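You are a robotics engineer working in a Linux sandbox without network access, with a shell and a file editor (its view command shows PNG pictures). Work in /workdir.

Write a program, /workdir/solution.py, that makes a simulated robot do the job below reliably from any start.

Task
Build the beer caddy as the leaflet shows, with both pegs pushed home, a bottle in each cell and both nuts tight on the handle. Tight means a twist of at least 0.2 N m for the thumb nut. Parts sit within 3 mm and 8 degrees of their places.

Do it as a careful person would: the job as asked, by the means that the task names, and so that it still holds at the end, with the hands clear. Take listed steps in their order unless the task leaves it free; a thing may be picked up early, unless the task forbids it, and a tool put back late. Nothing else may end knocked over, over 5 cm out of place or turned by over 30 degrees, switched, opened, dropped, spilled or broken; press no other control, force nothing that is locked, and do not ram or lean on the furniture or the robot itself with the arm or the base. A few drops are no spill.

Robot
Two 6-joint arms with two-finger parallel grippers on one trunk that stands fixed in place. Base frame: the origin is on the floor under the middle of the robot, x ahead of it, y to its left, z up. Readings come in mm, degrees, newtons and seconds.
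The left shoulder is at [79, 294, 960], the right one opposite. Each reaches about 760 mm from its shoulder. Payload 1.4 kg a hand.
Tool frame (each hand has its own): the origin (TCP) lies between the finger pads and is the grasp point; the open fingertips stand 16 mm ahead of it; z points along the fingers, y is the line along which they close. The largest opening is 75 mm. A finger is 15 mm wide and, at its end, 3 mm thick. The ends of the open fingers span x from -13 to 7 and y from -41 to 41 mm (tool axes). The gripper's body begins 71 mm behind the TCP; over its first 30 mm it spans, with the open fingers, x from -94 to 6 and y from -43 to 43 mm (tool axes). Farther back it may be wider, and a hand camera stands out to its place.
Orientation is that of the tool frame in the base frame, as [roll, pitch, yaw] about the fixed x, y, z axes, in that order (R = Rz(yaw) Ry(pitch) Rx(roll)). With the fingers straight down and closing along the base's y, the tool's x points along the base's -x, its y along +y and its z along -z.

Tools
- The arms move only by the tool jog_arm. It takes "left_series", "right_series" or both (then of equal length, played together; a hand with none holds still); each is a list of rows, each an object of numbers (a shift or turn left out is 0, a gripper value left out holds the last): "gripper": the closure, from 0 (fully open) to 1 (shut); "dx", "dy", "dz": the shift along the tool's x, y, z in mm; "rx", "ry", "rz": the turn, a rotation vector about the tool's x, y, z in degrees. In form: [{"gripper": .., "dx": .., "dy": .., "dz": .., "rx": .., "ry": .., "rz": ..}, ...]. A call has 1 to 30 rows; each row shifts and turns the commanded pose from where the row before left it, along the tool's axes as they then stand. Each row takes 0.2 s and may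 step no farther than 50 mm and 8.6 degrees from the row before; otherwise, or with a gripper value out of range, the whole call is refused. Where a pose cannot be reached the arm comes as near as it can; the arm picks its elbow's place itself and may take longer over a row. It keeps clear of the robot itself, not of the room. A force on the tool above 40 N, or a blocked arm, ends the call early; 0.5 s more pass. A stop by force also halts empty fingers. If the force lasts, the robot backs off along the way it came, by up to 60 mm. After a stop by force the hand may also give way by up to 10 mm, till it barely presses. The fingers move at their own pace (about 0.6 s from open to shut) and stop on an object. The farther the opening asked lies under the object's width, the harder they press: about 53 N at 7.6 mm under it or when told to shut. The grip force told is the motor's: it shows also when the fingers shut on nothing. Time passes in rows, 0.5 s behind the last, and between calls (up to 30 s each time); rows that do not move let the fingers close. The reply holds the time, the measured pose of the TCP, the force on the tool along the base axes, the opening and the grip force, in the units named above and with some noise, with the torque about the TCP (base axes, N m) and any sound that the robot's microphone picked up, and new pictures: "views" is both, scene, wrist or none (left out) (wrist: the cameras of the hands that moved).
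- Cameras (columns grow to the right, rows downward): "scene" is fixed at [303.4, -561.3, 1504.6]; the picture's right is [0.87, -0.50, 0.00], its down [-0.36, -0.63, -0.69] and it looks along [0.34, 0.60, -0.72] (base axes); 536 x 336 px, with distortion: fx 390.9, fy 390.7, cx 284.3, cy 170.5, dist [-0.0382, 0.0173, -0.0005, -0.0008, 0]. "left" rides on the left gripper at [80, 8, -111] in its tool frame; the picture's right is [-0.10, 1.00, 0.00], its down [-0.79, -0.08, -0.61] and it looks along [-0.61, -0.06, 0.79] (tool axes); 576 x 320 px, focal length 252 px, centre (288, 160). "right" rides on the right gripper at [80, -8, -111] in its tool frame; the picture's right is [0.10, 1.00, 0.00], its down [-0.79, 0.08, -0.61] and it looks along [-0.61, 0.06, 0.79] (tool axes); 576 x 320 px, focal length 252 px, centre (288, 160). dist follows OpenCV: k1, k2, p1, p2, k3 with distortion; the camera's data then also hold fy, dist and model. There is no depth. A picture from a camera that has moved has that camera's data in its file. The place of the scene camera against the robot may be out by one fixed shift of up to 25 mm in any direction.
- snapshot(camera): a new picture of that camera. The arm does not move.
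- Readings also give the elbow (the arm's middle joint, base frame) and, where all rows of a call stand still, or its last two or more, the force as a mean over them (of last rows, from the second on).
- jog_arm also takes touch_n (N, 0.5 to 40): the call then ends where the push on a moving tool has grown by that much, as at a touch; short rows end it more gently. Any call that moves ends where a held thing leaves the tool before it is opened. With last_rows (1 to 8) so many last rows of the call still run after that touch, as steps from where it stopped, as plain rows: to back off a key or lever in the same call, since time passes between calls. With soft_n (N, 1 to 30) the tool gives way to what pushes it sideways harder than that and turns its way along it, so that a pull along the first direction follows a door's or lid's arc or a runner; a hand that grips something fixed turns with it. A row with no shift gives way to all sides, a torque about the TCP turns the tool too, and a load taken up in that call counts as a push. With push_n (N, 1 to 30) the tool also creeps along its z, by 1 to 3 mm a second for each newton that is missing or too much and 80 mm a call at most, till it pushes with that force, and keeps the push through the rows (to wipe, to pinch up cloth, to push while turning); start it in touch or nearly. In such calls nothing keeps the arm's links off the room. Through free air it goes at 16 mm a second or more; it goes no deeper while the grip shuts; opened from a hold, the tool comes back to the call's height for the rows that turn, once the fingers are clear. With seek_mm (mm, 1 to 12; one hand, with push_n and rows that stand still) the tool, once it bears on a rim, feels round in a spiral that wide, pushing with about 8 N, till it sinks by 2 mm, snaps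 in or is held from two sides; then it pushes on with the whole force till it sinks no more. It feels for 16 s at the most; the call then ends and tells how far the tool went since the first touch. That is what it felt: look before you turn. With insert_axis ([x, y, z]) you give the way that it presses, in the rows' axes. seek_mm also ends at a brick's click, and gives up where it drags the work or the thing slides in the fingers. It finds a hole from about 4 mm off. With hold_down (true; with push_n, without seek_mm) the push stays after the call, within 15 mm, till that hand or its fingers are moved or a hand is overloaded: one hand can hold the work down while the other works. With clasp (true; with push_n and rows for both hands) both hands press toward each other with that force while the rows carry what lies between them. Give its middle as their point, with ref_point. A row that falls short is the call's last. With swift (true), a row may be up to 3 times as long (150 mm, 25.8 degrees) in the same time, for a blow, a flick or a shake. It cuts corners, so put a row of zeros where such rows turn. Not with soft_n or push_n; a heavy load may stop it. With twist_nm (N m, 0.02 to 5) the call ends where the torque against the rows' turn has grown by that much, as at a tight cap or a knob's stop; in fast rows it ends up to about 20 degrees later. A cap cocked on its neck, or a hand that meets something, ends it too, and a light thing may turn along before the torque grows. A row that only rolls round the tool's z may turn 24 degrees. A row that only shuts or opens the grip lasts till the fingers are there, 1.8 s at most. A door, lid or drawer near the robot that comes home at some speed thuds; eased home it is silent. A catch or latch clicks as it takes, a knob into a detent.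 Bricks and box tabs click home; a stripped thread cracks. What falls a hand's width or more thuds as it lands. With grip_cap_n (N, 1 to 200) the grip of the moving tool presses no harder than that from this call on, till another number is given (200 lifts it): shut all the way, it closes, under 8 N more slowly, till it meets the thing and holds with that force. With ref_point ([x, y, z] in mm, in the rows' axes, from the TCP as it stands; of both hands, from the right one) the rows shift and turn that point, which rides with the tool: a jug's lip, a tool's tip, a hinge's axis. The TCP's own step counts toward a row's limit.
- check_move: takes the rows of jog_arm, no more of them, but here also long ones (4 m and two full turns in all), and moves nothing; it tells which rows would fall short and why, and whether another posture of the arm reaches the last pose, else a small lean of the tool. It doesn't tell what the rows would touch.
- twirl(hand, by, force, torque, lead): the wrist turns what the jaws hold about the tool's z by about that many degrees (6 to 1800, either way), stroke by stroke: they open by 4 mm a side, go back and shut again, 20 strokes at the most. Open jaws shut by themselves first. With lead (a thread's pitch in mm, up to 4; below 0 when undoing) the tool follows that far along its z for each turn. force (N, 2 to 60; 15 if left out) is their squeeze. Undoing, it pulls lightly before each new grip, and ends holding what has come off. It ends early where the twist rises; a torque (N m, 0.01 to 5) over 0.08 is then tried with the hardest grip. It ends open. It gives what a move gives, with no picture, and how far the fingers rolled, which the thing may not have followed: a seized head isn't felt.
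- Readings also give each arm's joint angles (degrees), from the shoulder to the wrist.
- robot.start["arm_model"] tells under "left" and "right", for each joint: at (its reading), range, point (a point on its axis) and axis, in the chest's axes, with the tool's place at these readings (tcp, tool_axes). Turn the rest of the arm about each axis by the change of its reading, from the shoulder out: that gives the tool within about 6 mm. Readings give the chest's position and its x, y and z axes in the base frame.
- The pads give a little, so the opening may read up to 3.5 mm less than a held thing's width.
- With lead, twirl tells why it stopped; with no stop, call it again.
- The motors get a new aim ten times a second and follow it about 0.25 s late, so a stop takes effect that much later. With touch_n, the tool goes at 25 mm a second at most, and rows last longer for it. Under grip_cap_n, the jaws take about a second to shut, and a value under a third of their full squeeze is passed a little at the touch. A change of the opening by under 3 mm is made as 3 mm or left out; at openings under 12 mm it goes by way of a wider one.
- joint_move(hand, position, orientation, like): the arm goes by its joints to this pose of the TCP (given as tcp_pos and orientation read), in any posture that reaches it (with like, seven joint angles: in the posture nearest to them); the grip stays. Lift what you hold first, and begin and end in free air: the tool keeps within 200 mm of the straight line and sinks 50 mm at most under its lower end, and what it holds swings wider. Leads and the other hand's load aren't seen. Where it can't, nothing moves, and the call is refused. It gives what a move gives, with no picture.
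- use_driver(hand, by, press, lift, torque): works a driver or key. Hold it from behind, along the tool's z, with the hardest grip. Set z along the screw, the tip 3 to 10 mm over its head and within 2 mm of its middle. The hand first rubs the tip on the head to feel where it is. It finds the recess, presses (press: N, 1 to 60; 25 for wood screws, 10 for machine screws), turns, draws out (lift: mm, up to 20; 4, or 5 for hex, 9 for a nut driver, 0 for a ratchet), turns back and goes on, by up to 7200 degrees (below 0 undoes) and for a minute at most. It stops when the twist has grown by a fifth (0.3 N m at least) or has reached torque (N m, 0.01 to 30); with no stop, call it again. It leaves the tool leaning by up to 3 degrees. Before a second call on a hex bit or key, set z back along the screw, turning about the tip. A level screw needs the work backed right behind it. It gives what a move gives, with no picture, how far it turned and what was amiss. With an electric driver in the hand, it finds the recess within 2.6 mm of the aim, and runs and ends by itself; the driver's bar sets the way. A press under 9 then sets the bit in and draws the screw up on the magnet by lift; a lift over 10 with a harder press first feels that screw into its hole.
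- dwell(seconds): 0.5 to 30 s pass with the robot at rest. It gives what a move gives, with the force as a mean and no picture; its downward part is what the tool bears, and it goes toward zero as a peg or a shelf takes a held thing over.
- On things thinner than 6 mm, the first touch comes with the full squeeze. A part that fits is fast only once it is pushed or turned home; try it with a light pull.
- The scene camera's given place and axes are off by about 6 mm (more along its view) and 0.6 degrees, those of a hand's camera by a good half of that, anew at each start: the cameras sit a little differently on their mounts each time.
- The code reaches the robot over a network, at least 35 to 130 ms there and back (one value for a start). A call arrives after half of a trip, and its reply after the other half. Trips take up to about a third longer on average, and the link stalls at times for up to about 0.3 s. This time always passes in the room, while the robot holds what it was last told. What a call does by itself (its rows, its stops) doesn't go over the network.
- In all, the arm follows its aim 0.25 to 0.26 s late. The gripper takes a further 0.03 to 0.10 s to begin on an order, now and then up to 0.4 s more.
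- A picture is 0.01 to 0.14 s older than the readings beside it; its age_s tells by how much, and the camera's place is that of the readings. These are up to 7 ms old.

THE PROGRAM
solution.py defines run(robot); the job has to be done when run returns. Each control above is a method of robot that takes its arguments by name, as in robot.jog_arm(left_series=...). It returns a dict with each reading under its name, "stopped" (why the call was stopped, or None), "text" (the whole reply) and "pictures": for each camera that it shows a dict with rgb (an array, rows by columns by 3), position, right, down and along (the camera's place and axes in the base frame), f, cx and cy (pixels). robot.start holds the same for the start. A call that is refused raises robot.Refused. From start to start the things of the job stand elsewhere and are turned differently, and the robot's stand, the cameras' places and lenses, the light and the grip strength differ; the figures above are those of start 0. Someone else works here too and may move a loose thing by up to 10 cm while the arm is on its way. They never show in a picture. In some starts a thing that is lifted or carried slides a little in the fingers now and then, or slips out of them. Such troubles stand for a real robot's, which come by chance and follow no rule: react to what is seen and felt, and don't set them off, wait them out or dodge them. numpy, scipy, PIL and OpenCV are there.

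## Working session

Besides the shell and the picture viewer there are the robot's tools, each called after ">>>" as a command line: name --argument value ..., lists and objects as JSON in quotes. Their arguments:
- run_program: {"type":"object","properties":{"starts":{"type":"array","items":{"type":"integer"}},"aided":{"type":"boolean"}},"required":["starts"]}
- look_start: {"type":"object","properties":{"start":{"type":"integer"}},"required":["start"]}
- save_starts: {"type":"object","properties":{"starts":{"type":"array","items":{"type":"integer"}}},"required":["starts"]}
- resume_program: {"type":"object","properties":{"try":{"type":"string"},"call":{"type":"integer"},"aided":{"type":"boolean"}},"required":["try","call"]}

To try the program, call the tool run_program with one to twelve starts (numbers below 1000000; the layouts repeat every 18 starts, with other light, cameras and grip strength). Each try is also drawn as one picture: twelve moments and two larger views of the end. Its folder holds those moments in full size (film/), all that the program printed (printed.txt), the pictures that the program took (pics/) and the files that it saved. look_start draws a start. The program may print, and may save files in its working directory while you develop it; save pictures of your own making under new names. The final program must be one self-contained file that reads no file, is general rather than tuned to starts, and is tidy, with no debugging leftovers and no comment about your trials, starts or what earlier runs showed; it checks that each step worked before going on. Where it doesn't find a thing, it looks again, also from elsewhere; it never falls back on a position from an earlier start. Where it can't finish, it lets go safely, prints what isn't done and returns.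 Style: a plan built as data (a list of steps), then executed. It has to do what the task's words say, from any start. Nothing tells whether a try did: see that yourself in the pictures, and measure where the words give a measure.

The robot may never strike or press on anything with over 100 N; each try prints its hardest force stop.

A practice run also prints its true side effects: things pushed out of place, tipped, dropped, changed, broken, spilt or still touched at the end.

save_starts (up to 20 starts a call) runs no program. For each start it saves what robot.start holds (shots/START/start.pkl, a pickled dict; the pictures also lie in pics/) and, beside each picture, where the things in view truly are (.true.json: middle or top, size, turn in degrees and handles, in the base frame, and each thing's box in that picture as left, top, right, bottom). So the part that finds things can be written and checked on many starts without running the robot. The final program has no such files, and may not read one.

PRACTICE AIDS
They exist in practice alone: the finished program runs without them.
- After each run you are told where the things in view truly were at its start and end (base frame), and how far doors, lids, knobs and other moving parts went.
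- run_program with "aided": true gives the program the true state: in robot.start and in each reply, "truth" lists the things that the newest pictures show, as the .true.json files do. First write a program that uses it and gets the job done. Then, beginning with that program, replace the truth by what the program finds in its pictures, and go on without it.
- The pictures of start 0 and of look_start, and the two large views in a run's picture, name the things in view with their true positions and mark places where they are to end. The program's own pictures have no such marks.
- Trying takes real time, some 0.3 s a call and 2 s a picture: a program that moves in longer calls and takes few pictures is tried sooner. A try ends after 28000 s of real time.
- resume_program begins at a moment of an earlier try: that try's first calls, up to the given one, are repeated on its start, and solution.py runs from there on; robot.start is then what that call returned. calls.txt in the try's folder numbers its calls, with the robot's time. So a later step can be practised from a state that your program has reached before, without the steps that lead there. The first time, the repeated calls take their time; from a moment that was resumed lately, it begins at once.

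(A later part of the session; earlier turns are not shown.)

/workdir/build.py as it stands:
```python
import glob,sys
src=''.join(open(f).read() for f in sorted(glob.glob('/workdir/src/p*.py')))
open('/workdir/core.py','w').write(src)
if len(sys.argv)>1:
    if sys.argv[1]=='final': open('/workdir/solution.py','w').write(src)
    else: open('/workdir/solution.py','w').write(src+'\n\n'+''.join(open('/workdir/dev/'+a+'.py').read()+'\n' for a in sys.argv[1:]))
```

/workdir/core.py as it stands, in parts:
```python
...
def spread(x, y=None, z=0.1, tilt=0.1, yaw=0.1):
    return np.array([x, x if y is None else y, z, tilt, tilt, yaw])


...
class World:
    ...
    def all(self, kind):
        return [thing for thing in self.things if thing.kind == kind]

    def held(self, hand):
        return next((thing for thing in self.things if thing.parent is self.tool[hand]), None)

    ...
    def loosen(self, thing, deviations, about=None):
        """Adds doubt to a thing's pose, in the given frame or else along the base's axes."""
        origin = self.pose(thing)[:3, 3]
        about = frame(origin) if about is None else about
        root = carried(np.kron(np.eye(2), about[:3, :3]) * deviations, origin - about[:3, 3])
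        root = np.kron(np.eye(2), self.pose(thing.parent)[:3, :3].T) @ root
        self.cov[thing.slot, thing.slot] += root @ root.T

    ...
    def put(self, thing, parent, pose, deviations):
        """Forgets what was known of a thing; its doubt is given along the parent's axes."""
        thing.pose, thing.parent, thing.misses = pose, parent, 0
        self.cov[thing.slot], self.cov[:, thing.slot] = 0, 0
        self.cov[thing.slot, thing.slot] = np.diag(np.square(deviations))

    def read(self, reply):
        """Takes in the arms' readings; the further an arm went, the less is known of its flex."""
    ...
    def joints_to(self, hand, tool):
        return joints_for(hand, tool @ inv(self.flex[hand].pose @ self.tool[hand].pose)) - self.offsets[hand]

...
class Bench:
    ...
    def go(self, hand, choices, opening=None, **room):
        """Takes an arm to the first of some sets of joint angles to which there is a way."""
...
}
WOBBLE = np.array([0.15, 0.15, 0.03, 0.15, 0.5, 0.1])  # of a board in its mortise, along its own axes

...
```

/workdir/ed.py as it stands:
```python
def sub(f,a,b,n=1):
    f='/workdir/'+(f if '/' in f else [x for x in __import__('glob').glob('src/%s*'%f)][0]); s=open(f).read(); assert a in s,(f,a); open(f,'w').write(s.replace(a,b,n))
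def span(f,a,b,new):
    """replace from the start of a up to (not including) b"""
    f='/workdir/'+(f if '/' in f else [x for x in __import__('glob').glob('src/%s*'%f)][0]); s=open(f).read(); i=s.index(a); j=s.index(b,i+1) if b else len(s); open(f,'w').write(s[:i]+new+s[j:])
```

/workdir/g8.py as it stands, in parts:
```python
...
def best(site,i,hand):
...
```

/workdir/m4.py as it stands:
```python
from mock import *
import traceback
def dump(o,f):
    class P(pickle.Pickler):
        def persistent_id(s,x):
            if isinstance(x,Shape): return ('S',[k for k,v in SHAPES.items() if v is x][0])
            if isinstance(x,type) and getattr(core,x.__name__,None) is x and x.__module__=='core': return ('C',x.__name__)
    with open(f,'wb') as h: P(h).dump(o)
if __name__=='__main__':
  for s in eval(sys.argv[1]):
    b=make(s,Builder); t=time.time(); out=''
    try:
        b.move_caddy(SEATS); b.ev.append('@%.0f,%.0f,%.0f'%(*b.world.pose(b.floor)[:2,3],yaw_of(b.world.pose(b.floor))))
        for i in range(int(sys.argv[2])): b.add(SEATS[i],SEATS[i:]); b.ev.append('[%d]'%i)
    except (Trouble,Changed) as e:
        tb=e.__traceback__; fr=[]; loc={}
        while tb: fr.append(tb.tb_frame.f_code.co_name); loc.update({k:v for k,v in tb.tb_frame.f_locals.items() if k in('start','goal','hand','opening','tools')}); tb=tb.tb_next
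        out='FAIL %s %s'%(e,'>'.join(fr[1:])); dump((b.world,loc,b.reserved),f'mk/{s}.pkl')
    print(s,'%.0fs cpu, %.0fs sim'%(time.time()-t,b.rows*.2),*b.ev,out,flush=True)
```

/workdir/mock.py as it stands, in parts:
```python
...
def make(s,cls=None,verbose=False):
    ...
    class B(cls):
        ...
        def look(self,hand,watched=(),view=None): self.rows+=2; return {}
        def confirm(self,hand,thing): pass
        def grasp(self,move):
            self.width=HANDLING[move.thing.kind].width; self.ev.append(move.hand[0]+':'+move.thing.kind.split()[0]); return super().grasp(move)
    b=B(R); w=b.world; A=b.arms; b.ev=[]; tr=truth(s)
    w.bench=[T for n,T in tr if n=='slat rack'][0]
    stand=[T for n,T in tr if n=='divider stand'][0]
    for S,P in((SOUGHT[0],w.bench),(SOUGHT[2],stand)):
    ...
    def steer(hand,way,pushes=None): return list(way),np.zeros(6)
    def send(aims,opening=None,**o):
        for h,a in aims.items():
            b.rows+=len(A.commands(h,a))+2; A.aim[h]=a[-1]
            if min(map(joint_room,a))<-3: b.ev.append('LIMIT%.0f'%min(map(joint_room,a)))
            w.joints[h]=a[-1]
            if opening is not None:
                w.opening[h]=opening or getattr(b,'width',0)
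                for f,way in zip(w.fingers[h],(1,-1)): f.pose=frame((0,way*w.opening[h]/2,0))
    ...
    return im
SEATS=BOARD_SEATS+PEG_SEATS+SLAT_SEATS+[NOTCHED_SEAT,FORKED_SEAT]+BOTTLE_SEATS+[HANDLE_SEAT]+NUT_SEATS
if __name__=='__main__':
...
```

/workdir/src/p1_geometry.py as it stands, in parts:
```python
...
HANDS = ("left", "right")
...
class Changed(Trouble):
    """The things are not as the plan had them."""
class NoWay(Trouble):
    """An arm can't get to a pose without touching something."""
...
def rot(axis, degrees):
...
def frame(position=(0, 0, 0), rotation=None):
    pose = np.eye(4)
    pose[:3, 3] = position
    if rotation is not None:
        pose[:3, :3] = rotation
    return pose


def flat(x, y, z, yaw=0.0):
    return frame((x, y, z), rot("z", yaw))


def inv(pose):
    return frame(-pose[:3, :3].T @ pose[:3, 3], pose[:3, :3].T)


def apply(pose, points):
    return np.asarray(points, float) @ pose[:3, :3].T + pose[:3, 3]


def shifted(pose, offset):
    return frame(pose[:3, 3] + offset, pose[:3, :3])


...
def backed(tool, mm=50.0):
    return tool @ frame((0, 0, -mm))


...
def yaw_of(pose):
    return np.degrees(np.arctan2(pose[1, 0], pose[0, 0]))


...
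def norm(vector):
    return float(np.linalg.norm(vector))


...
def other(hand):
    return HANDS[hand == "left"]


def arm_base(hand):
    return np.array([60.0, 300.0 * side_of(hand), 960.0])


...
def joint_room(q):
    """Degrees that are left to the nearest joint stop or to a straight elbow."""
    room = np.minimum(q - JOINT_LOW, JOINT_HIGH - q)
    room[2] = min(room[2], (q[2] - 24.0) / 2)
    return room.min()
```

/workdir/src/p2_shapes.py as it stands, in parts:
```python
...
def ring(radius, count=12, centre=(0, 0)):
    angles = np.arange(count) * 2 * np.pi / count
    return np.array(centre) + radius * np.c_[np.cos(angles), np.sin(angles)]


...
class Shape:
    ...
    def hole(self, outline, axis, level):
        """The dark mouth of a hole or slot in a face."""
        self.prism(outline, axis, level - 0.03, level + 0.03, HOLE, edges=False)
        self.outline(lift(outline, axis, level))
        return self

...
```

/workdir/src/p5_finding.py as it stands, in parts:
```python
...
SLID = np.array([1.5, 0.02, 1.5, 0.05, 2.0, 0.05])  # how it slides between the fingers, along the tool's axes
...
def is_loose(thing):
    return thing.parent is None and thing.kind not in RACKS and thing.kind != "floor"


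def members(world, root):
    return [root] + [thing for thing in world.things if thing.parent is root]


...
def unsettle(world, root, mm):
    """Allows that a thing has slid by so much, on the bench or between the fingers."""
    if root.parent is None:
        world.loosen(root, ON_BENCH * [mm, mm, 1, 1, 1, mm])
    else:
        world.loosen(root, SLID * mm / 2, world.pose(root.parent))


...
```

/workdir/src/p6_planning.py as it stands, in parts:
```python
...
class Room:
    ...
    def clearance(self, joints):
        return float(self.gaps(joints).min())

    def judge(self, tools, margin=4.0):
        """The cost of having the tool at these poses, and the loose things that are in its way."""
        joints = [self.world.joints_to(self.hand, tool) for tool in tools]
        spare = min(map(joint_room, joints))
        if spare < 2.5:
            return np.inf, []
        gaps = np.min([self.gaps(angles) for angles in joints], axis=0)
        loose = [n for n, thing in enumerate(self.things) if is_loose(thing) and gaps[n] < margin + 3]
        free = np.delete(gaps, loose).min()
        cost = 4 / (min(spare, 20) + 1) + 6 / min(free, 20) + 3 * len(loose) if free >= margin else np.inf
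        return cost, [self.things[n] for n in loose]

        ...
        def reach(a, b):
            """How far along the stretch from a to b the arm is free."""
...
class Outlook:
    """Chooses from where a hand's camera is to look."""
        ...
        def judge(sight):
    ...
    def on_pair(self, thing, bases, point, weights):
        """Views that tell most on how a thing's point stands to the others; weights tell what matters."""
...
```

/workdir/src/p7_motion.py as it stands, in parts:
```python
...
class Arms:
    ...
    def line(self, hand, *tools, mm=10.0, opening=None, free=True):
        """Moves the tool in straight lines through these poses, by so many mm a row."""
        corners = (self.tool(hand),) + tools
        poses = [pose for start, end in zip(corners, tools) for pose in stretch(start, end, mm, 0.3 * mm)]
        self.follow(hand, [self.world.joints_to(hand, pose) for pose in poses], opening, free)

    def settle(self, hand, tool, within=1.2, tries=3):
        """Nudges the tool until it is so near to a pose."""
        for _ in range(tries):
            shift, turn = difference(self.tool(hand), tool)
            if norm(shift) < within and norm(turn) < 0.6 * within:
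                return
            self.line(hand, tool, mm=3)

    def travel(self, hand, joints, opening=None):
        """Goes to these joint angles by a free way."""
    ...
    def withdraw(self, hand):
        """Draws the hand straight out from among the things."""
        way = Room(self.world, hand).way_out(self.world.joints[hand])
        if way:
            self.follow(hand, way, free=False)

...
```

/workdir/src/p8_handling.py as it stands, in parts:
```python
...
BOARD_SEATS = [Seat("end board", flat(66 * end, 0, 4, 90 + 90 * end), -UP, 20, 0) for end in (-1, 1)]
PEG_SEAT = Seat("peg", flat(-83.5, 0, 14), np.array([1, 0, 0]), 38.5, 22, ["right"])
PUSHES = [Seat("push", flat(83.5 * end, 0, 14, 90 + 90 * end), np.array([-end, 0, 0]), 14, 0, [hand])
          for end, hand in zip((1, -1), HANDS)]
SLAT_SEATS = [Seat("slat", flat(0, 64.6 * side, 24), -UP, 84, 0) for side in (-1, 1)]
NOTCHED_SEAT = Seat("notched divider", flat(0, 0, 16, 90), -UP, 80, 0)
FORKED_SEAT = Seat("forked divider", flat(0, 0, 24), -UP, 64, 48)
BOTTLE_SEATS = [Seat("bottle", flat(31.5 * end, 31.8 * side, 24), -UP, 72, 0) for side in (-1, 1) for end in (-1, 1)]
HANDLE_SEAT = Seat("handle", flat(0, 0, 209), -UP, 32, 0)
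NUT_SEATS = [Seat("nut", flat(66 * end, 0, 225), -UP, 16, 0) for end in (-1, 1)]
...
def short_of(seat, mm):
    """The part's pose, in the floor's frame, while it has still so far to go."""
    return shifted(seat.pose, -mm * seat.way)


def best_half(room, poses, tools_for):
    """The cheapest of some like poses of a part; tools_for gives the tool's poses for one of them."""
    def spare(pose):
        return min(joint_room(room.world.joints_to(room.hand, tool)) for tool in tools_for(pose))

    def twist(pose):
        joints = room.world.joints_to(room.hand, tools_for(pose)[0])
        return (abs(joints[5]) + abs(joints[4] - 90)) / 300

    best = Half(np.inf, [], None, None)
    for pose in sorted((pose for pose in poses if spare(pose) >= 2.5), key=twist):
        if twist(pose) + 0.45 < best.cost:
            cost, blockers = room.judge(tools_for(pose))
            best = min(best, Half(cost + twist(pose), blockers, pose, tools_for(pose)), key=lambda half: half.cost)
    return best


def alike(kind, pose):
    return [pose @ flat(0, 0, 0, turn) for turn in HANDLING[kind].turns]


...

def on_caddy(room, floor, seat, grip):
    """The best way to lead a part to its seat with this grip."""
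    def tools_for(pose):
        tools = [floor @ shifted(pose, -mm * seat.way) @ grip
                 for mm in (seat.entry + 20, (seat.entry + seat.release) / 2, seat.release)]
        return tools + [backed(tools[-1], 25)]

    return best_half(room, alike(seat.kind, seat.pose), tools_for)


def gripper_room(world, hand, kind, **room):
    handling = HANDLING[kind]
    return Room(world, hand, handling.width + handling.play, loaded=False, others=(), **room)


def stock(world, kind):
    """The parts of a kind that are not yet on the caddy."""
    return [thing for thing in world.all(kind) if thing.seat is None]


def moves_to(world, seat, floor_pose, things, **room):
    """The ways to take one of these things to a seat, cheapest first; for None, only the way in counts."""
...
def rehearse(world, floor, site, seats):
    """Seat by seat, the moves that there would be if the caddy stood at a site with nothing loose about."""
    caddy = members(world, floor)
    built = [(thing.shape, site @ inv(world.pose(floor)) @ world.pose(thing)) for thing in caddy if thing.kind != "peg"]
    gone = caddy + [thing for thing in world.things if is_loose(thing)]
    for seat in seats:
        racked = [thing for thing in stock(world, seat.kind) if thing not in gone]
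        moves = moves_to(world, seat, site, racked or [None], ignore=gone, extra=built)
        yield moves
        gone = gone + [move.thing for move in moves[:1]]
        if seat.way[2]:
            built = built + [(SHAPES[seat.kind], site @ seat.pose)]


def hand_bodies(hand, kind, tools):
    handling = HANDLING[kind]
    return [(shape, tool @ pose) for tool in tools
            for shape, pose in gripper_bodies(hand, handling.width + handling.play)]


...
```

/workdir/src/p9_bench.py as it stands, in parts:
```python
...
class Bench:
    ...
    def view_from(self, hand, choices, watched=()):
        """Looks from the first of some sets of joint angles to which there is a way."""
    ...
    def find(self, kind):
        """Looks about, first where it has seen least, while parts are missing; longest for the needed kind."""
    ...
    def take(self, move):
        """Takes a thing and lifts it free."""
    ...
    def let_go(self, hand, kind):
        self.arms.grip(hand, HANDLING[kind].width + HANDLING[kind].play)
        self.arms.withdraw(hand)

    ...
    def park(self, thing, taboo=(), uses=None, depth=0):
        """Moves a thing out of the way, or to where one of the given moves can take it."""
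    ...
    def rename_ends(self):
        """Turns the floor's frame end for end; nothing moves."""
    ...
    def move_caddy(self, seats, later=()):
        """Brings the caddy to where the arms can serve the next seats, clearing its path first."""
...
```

```bash
cd /workdir && cat > src/pa_fitting.py <<'E'


# ---------------------------------------------------------------- leading parts into their seats

# How a part is led in. It goes corner first: lead is that corner. profile has rows of (mm still to go,
# dip of the x side, dip of the y side, yaw), from where it is let go back to where it sets out;
# gates are where it may catch on a rim.
Course = namedtuple("Course", "lead profile gates")
COURSES = {
    "end board": Course((6, 40, 0), [(0, 0, 0, 0), (8, 0, 0, 0), (17, 6, 3, 0), (40, 6, 3, 0)], (20,)),
    "peg": Course((0, 0, 0), [(22, 0, 0, 0), (58, 0, 0, 0)], (38.5,)),
    "slat": Course((64.5, 4, 0), [(0, 0, 0, 0), (70, 0, 0, 0), (79, 1.5, 7, 0), (104, 1.5, 7, 0)], (84,)),
    "notched divider": Course((59.5, 3, 0), [(0, 0, 0, 0), (1, 0, 0, 0), (6, 1.2, 7, 0), (14, 1.2, 7, 0),
                                             (66, 1.2, 0, 0), (76, 1.2, 0, 16), (100, 1.2, 0, 16)], (80, 8)),
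    "forked divider": Course((0, 3, 32), [(23, 0, 5.5, 0), (69, 0, 5.5, 0), (80, 0, 5.5, 28), (100, 0, 5.5, 46)], (64, 32)),
    "bottle": Course((27, 0, 0), [(0, 0, 0, 0), (54, 0, 0, 0), (62, 3, 0, 0), (92, 3, 0, 0)], (72, 64)),
    "handle": Course((66, 0, 0), [(0, 0, 0, 0), (20, 0, 0, 0), (27, 1.5, 0, 0), (52, 1.5, 0, 0)], (32,)),
    "nut": Course((0, 0, 0), [(16, 0, 0, 0), (36, 0, 0, 0)], (16,)),
}
WOBBLE = np.array([0.15, 0.15, 0.03, 0.15, 0.5, 0.1])  # of a board in its mortise, along its own axes


class Way:
    """The poses, in the floor's frame, through which a part goes to its seat."""

    def __init__(self, seat, pose, signs=(1, 1, 1)):
        self.seat, self.home, self.signs, self.course = seat, pose, np.array(signs), COURSES[seat.kind]
        self.lead = np.array(self.course.lead) * [*signs[:2], 1]
        self.levels, *self.angles = np.array(self.course.profile, float).T
        self.start, self.end = self.levels[-1], self.levels[0]

    def pose(self, togo, shift=np.zeros(3), swing=0.0):
        dip_x, dip_y, yaw = self.signs * [np.interp(togo, self.levels, column) for column in self.angles]
        dipped = frame(self.lead, rot("z", swing) @ rot("y", dip_x) @ rot("x", -dip_y)) @ frame(-self.lead)
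        return shifted(self.home @ flat(0, 0, 0, yaw) @ dipped, shift - togo * self.seat.way)

    def togo(self, pose):
        return float((apply(self.home, self.lead) - apply(pose, self.lead)) @ self.seat.way)


class Fitter(Bench):
    """Brings parts to the caddy and fits them."""

    def on_floor(self, thing):
        return inv(self.world.pose(self.floor)) @ self.world.pose(thing)

    def tool_to(self, thing, pose):
        """The tool's pose that has a held thing at a pose in the floor's frame."""
        return self.world.pose(self.floor) @ pose @ inv(thing.pose)

    def touched(self):
        """Allows that a touch has shifted the caddy and rocked its boards."""
        unsettle(self.world, self.floor, 0.7)
        for thing in members(self.world, self.floor):
            if thing.kind == "end board":
                self.world.loosen(thing, WOBBLE, self.world.pose(thing))

    def best_way(self, hand, thing, seat):
        """Of the like ways in which a held thing may go in, the one that leaves the arm most room."""
        world, room = self.world, gripper_room(self.world, hand, seat.kind)
        home = on_caddy(room, world.pose(self.floor), seat, inv(thing.pose), 1.0).pose
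        if home is None:
            raise NoWay(f"the {hand} hand can't bring the {seat.kind} to its place as it holds it")

        def cost(way):
            joints = [world.joints_to(hand, self.tool_to(thing, way.pose(togo))) for togo in way.levels]
            return sum(4 / max(joint_room(q) + 2, 0.1) + 6 / max(room.clearance(q) + 2, 0.1) for q in joints)

        return min((Way(seat, home, signs) for signs in itertools.product((1, -1), repeat=3)), key=cost)

    def doubt_of(self, thing, point):
        """How far off (mm) a thing may stand from where it is thought to be on the caddy; also what counts in that."""
        weights = np.array([1, 1, 0.6, 0.3, 0.3, 0.8]) * MATTERS.get(thing.kind, 1)
        return np.sqrt(np.diag(self.world.doubt(thing, self.floor, point)) @ weights ** 2 / 3), weights

    def watch(self, hand, thing, way):
        """Looks until it is known closely how a held thing stands to the caddy; gives the hand that sees it best."""
        world, eye = self.world, hand
        tools = [self.tool_to(thing, way.pose(togo)) for togo in (way.seat.entry, way.end)]
        others = [world.joints[hand]] + [world.joints_to(hand, tool) for tool in tools + [backed(tools[-1])]]
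        self.look(hand, [thing])
        for _ in range(4):
            point = apply(world.pose(thing), way.lead)
            doubt, weights = self.doubt_of(thing, point)
            if doubt < 0.3:
                break
            eye = other(hand)
            views = Outlook(world, eye, others=others).on_pair(thing, members(world, self.floor), point, weights)
            self.view_from(eye, views, [thing])
        return eye

    def lead_to(self, hand, thing, way, togo, free=True):
        """Moves a held thing along its way, without force."""
        levels = np.linspace(way.togo(self.on_floor(thing)), togo, 5)[1:]
        self.arms.line(hand, *(self.tool_to(thing, way.pose(level)) for level in levels), mm=6, free=free)

    def press(self, hand, thing, way, steps):
        """Leads a held thing through steps of (mm to go, shift, swing, force); gives how far it has yet to go."""
        world, turn = self.world, self.world.pose(self.floor)[:3, :3]
        point = thing.pose[:3, 3]
        joints = [world.joints_to(hand, self.tool_to(thing, way.pose(*step[:3]))) for step in steps]
        self.arms.send({hand: self.arms.steer(hand, joints, [(point, turn @ step[3]) for step in steps])[0]})
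        return way.togo(self.on_floor(thing))

    def lead_in(self, hand, thing, way):
        """Advances a held thing, feeling round wherever it catches; tells whether it got to its place."""
        seat, still = way.seat, np.zeros(3)
        across = np.linalg.svd(seat.way[None])[2][1:]
        togo, stride, effort = way.togo(self.on_floor(thing)), 4.0, 0
        while effort < 6:
            if togo < way.end + 1.5:
                return True
            goal = max([togo - stride, way.end] + [gate - 4 for gate in way.course.gates if gate < togo - 1])
            if effort == 0:
                levels = np.linspace(togo, goal, int((togo - goal) / 3) + 3)[1:]
                steps = [(level, still, 0, 0.5 * seat.way) for level in levels]
            else:
                goal, force = max(togo - 2, way.end), (1 + 0.3 * effort) * seat.way
                steps = [(goal, 0.6 * effort * side, 0.4 * effort * np.sin(0.3 * turn), force + 0.25 * effort * side)
                         for turn in range(1, 21) for side in [ring(1, 8)[turn % 8] @ across]]
                steps += [(goal, still, 0, force)]
            before, togo = togo, self.press(hand, thing, way, steps + steps[-1:])
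            went = before - togo > max(0.5 * (before - goal), 2 if effort else 0)
            stride, effort = (min(2 * stride, 20), 0) if went else (4.0, effort + 1)
        return togo < way.end + 1.5

    def fit(self, hand, thing, seat, enter):
        """Carries a held thing to its seat, lines it up by eye and has it entered there."""
        world, arms = self.world, self.arms
        way = self.best_way(hand, thing, seat)
        tools = [self.tool_to(thing, way.pose(togo)) for togo in (way.start, seat.entry, way.end)]
        self.reach(hand, tools + [backed(tools[-1])])
        for _ in range(3):
            world.loosen(thing, SLID, arms.tool(hand))
            eye = self.watch(hand, thing, way)
            for gap in (8, 3):
                self.lead_to(hand, thing, way, seat.entry + gap)
                self.look(eye, [thing])
            arms.settle(hand, self.tool_to(thing, way.pose(seat.entry + 2)), 0.8)
            done = enter(hand, thing, way)
            self.touched()
            if done:
                return way
            self.lead_to(hand, thing, way, way.start, free=False)
        raise Changed(f"the {thing.kind} does not go into its place")

    def leave(self, hand, thing, way):
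        """Lets go of a thing at its seat."""
        pose = way.pose(way.end) if thing.kind == "peg" else way.home
        self.world.put(thing, self.floor, pose, spread(0.3, z=0.5, tilt=0.7, yaw=0.3) + 1.5 * np.abs([*way.seat.way, 0, 0, 0]))
        thing.seat = way.seat
        self.let_go(hand, thing.kind)
        for eye in HANDS:
            self.look(eye, [thing])

    def fetch(self, seats):
        """Takes a part for the first of the seats; loose things are put out of its way, the caddy is moved if need be."""
        world, seat = self.world, seats[0]
        for _ in range(12):
            self.find(seat.kind)
            site, things = world.pose(self.floor), stock(world, seat.kind)
            moves = moves_to(world, seat, site, things)
            if moves and not moves[0].take.blockers + moves[0].give.blockers:
                self.take(moves[0])
                return moves[0].hand
            uses = moves_to(world, seat, site, [None], ignore=things)
            if moves:
                tools = moves[0].take.tools + moves[0].give.tools
                self.park((moves[0].take.blockers + moves[0].give.blockers)[0], hand_bodies(moves[0].hand, seat.kind, tools))
            elif uses and is_loose(things[0]):
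                self.park(min(things, key=lambda thing: norm(world.pose(thing)[:2, 3] - arm_base(uses[0].hand)[:2])), uses=uses)
            else:
                self.move_caddy(seats)
        raise NoWay(f"no way was found to bring the {seat.kind} to its place")

    def add(self, seats, enter=None):
        """Fits a part to the first of the seats."""
        holders = [hand for hand in HANDS if self.world.held(hand)]
        hand = holders[0] if holders else self.fetch(seats)
        thing = self.world.held(hand)
        self.leave(hand, thing, self.fit(hand, thing, seats[0], enter or self.lead_in))
E
cat > src/pb_finishing.py <<'E'


# ---------------------------------------------------------------- pressing parts home and tightening the nuts

class Builder(Fitter):
    """Adds the steps that need force."""

    def push(self, seats, things, most):
        """Pushes with shut fingers, a hand for each seat, until nothing gives to a force of most (N)."""
        world, arms, moves = self.world, self.arms, []
        for seat in seats:
            moves += moves_to(world, seat, world.pose(self.floor), [None], ignore=things)[:1]
        if len(moves) < len(seats):
            self.move_caddy(seats)
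            raise Changed("the hands had no room to push")
        for move in moves:
            if move.give.blockers:
                self.park(move.give.blockers[0], hand_bodies(move.hand, "push", move.give.tools))
                raise Changed(f"a {move.give.blockers[0].kind} was in the way")

        def tool(seat, move, togo):
            return world.pose(self.floor) @ short_of(seat, togo) @ move.grip

        for seat, move in zip(seats, moves):
            if move is moves[0]:
                self.reach(move.hand, [tool(seat, move, togo) for togo in (seat.entry + 20, 0)], 0)
            else:
                arms.travel(move.hand, world.joints_to(move.hand, tool(seat, move, seat.entry + 20)), 0)
            for _ in range(2):
                self.look(move.hand)
                arms.settle(move.hand, tool(seat, move, seat.entry + 14), 1.5, 2)
        spots = [apply(inv(move.grip), (-30, 0, 0)) for move in moves]
        ways = [world.pose(self.floor)[:3, :3] @ seat.way for seat in seats]
        force, togo, trims = 1.0, np.inf, np.zeros((len(seats), 3))
        while force < most and togo > -12:
            errors = np.array([apply(tool(seat, move, 0), spot) - apply(arms.tool(move.hand), spot)
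                               for seat, move, spot in zip(seats, moves, spots)])
            along = (errors * ways).sum(1)
            trims = np.clip(trims + 0.4 * (errors - along[:, None] * ways), -5, 5)
            before, togo = togo, along.mean()
            force += min(most / 3, 4.0) * (before - togo < 1.5)
            arms.send({move.hand: arms.steer(
                move.hand, [world.joints_to(move.hand, shifted(tool(seat, move, togo - 3), trim))] * 3, [(spot, force * way)] * 3)[0]
                for seat, move, spot, way, trim in zip(seats, moves, spots, ways, trims)})
        arms.send({move.hand: list(np.linspace(arms.aim[move.hand], world.joints[move.hand], 8)) for move in moves})
        self.touched()
        for move, way in zip(moves, ways):
            arms.line(move.hand, shifted(arms.tool(move.hand), -12 * way), mm=4, free=False)
        return [move.hand for move in moves]

    def turn_round(self, seats):
        """Turns the caddy end for end, so that the right hand gets at the other peg's hole."""
        if any(thing.kind == "peg" and thing.pose[0, 3] < 0 for thing in members(self.world, self.floor)):
            self.rename_ends()
        self.move_caddy(seats[:-7], seats[-7:])

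    def push_pegs(self, seats):
        """Both hands push on the pegs' heads, against each other."""
        world = self.world
        pegs = sorted(world.all("peg"), key=lambda peg: -peg.pose[0, 3])
        self.push(PUSHES, pegs, 20.0)
        for peg, seat in zip(pegs, PUSHES):
            world.put(peg, self.floor, short_of(seat, 1), spread(3, 0.3, z=0.3, tilt=0.7, yaw=0.5))
            self.arms.withdraw(seat.hands[0])
            self.look(seat.hands[0], [peg])
E
python - <<'E'
from ed import *
sub('pa','WOBBLE =','''MATTERS = {"peg": [1, 1, 1, 0, 0, 0], "nut": [1, 1, 1, 0.3, 0.3, 0], "bottle": [0.6, 0.6, 0.6, 0.6, 0.6, 0]}
WOBBLE =''')
sub('p8','def best_half(room, poses, tools_for):','def best_half(room, poses, tools_for, margin=4.0):')
sub('p8','if spare(pose) >= 2.5)','if spare(pose) >= margin - 1.5)')
sub('p8','room.judge(tools_for(pose))','room.judge(tools_for(pose), margin)')
sub('p6','if spare < 2.5:','if spare < margin - 1.5:')
sub('p8','def on_caddy(room, floor, seat, grip):','def on_caddy(room, floor, seat, grip, margin=4.0):')
sub('p8','alike(seat.kind, seat.pose), tools_for)','alike(seat.kind, seat.pose), tools_for, margin)')
sub('p8','''        if seat.way[2]:''','''        if seat.kind not in ("peg", "push"):''')
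E
cat > src/pc_plan.py <<'E'


# ---------------------------------------------------------------- the plan

# A step: its title, what does it, and the seats that it serves; the action also gets the seats of the later steps.
Step = namedtuple("Step", "title action seats")
PLAN = [
    Step("slide the floor within reach of both arms", lambda builder, seats: builder.move_caddy(seats[:3], seats[3:]), []),
    *(Step("stand an end board in the floor", Builder.add, [seat]) for seat in BOARD_SEATS),
    Step("start the first peg", Builder.add, [PEG_SEAT]),
    Step("turn the caddy round", Builder.turn_round, []),
    Step("start the second peg", Builder.add, [PEG_SEAT]),
    Step("push both pegs home", Builder.push_pegs, PUSHES),
    *(Step("slide a slat into the grooves", Builder.add, [seat]) for seat in SLAT_SEATS),
    Step("stand the notched divider in its slot", Builder.add, [NOTCHED_SEAT]),
    Step("cross it with the forked divider", Builder.add, [FORKED_SEAT]),
    *(Step("put a bottle into a cell", Builder.add, [seat]) for seat in BOTTLE_SEATS),
    Step("lay the handle over the studs", Builder.add, [HANDLE_SEAT]),
    *(Step("screw a nut tight", Builder.add, [seat]) for seat in NUT_SEATS),
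]


def seats_from(number):
    return [seat for step in PLAN[number:] for seat in step.seats]
E
python - <<'E'
s=open('/workdir/mock.py').read()
s=s[:s.index("SEATS=BOARD")]
s=s.replace("b.ev.append('LIMIT","b.ev.append('LIMIT").replace("        def confirm(self,hand,thing): pass\n","""        def confirm(self,hand,thing): pass
        def slide(self,move):
            super().slide(move); F=self.world.pose(self.floor); self.ev.append('@%.0f,%.0f,%.0f'%(*F[:2,3],yaw_of(F)))
        def watch(self,hand,thing,way):
            self.doubt_of=lambda t,p,n=[1]:(n.pop() if n else 0,np.ones(6)); return super().watch(hand,thing,way)
""")
open('/workdir/mock.py','w').write(s)
s=open('/workdir/m4.py').read()
i=s.index("        b.move_caddy(SEATS)"); j=s.index("    except (Trouble")
s=s[:i]+"""        for i,st in enumerate(PLAN[:int(sys.argv[2])]):
            for k in range(3):
                try: st.action(b,seats_from(i)); break
                except Changed as e: b.ev.append('(%s)'%e)
            b.ev.append('[%d]'%i)
"""+s[j:]
s=s.replace("*b.ev,out","re.sub(r'\\[\\d+\\] ','',' '.join(b.ev)).replace('bottle','b').replace('handle','h'),out")
open('/workdir/m4.py','w').write(s)
E
python build.py; export OMP_NUM_THREADS=1; (timeout 570 python m4.py "[0,2,4]" 99 > v/o1.txt 2>&1 &  timeout 570 python m4.py "[1,6,9]" 99 > v/o2.txt 2>&1; wait); cat v/o1.txt v/o2.txt | cut -c1-600
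```

```text
Traceback (most recent call last):
  File "/workdir/m4.py", line 15, in <module>
    try: st.action(b,seats_from(i)); break
         ~~~~~~~~~^^^^^^^^^^^^^^^^^
  File "/workdir/core.py", line 2239, in turn_round
    self.move_caddy(seats[:-7], seats[-7:])
    ~~~~~~~~~~~~~~~^^^^^^^^^^^^^^^^^^^^^^^^
  File "/workdir/core.py", line 1991, in move_caddy
    raise NoWay("there is no place for the caddy that the arms can reach")
core.NoWay: there is no place for the caddy that the arms can reach

During handling of the above exception, another exception occurred:

Traceback (most recent call last):
  File "/workdir/m4.py", line 21, in <module>
    out='FAIL %s %s'%(e,'>'.join(fr[1:])); dump((b.world,loc,b.reserved),f'mk/{s}.pkl')
                                           ~~~~^^^^^^^^^^^^^^^^^^^^^^^^^^^^^^^^^^^^^^^^
  File "/workdir/m4.py", line 8, in dump
    with open(f,'wb') as h: P(h).dump(o)
                            ~~~~~~~~~^^^
  File "/workdir/m4.py", line 6, in persistent_id
    if isinstance(x,Shape): return ('S',[k for k,v in SHAPES.items() if v is x][0])
                                        ~~~~~~~~~~~~~~~~~~~~~~~~~~~~~~~~~~~~~~~^^^
IndexError: list index out of range
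Traceback (most recent call last):
  File "/workdir/m4.py", line 15, in <module>
    try: st.action(b,seats_from(i)); break
         ~~~~~~~~~^^^^^^^^^^^^^^^^^
  File "/workdir/core.py", line 2239, in turn_round
    self.move_caddy(seats[:-7], seats[-7:])
    ~~~~~~~~~~~~~~~^^^^^^^^^^^^^^^^^^^^^^^^
  File "/workdir/core.py", line 1991, in move_caddy
    raise NoWay("there is no place for the caddy that the arms can reach")
core.NoWay: there is no place for the caddy that the arms can reach

During handling of the above exception, another exception occurred:

Traceback (most recent call last):
  File "/workdir/m4.py", line 21, in <module>
    out='FAIL %s %s'%(e,'>'.join(fr[1:])); dump((b.world,loc,b.reserved),f'mk/{s}.pkl')
                                           ~~~~^^^^^^^^^^^^^^^^^^^^^^^^^^^^^^^^^^^^^^^^
  File "/workdir/m4.py", line 8, in dump
    with open(f,'wb') as h: P(h).dump(o)
                            ~~~~~~~~~^^^
  File "/workdir/m4.py", line 6, in persistent_id
    if isinstance(x,Shape): return ('S',[k for k,v in SHAPES.items() if v is x][0])
                                        ~~~~~~~~~~~~~~~~~~~~~~~~~~~~~~~~~~~~~~~^^^
IndexError: list index out of range
```

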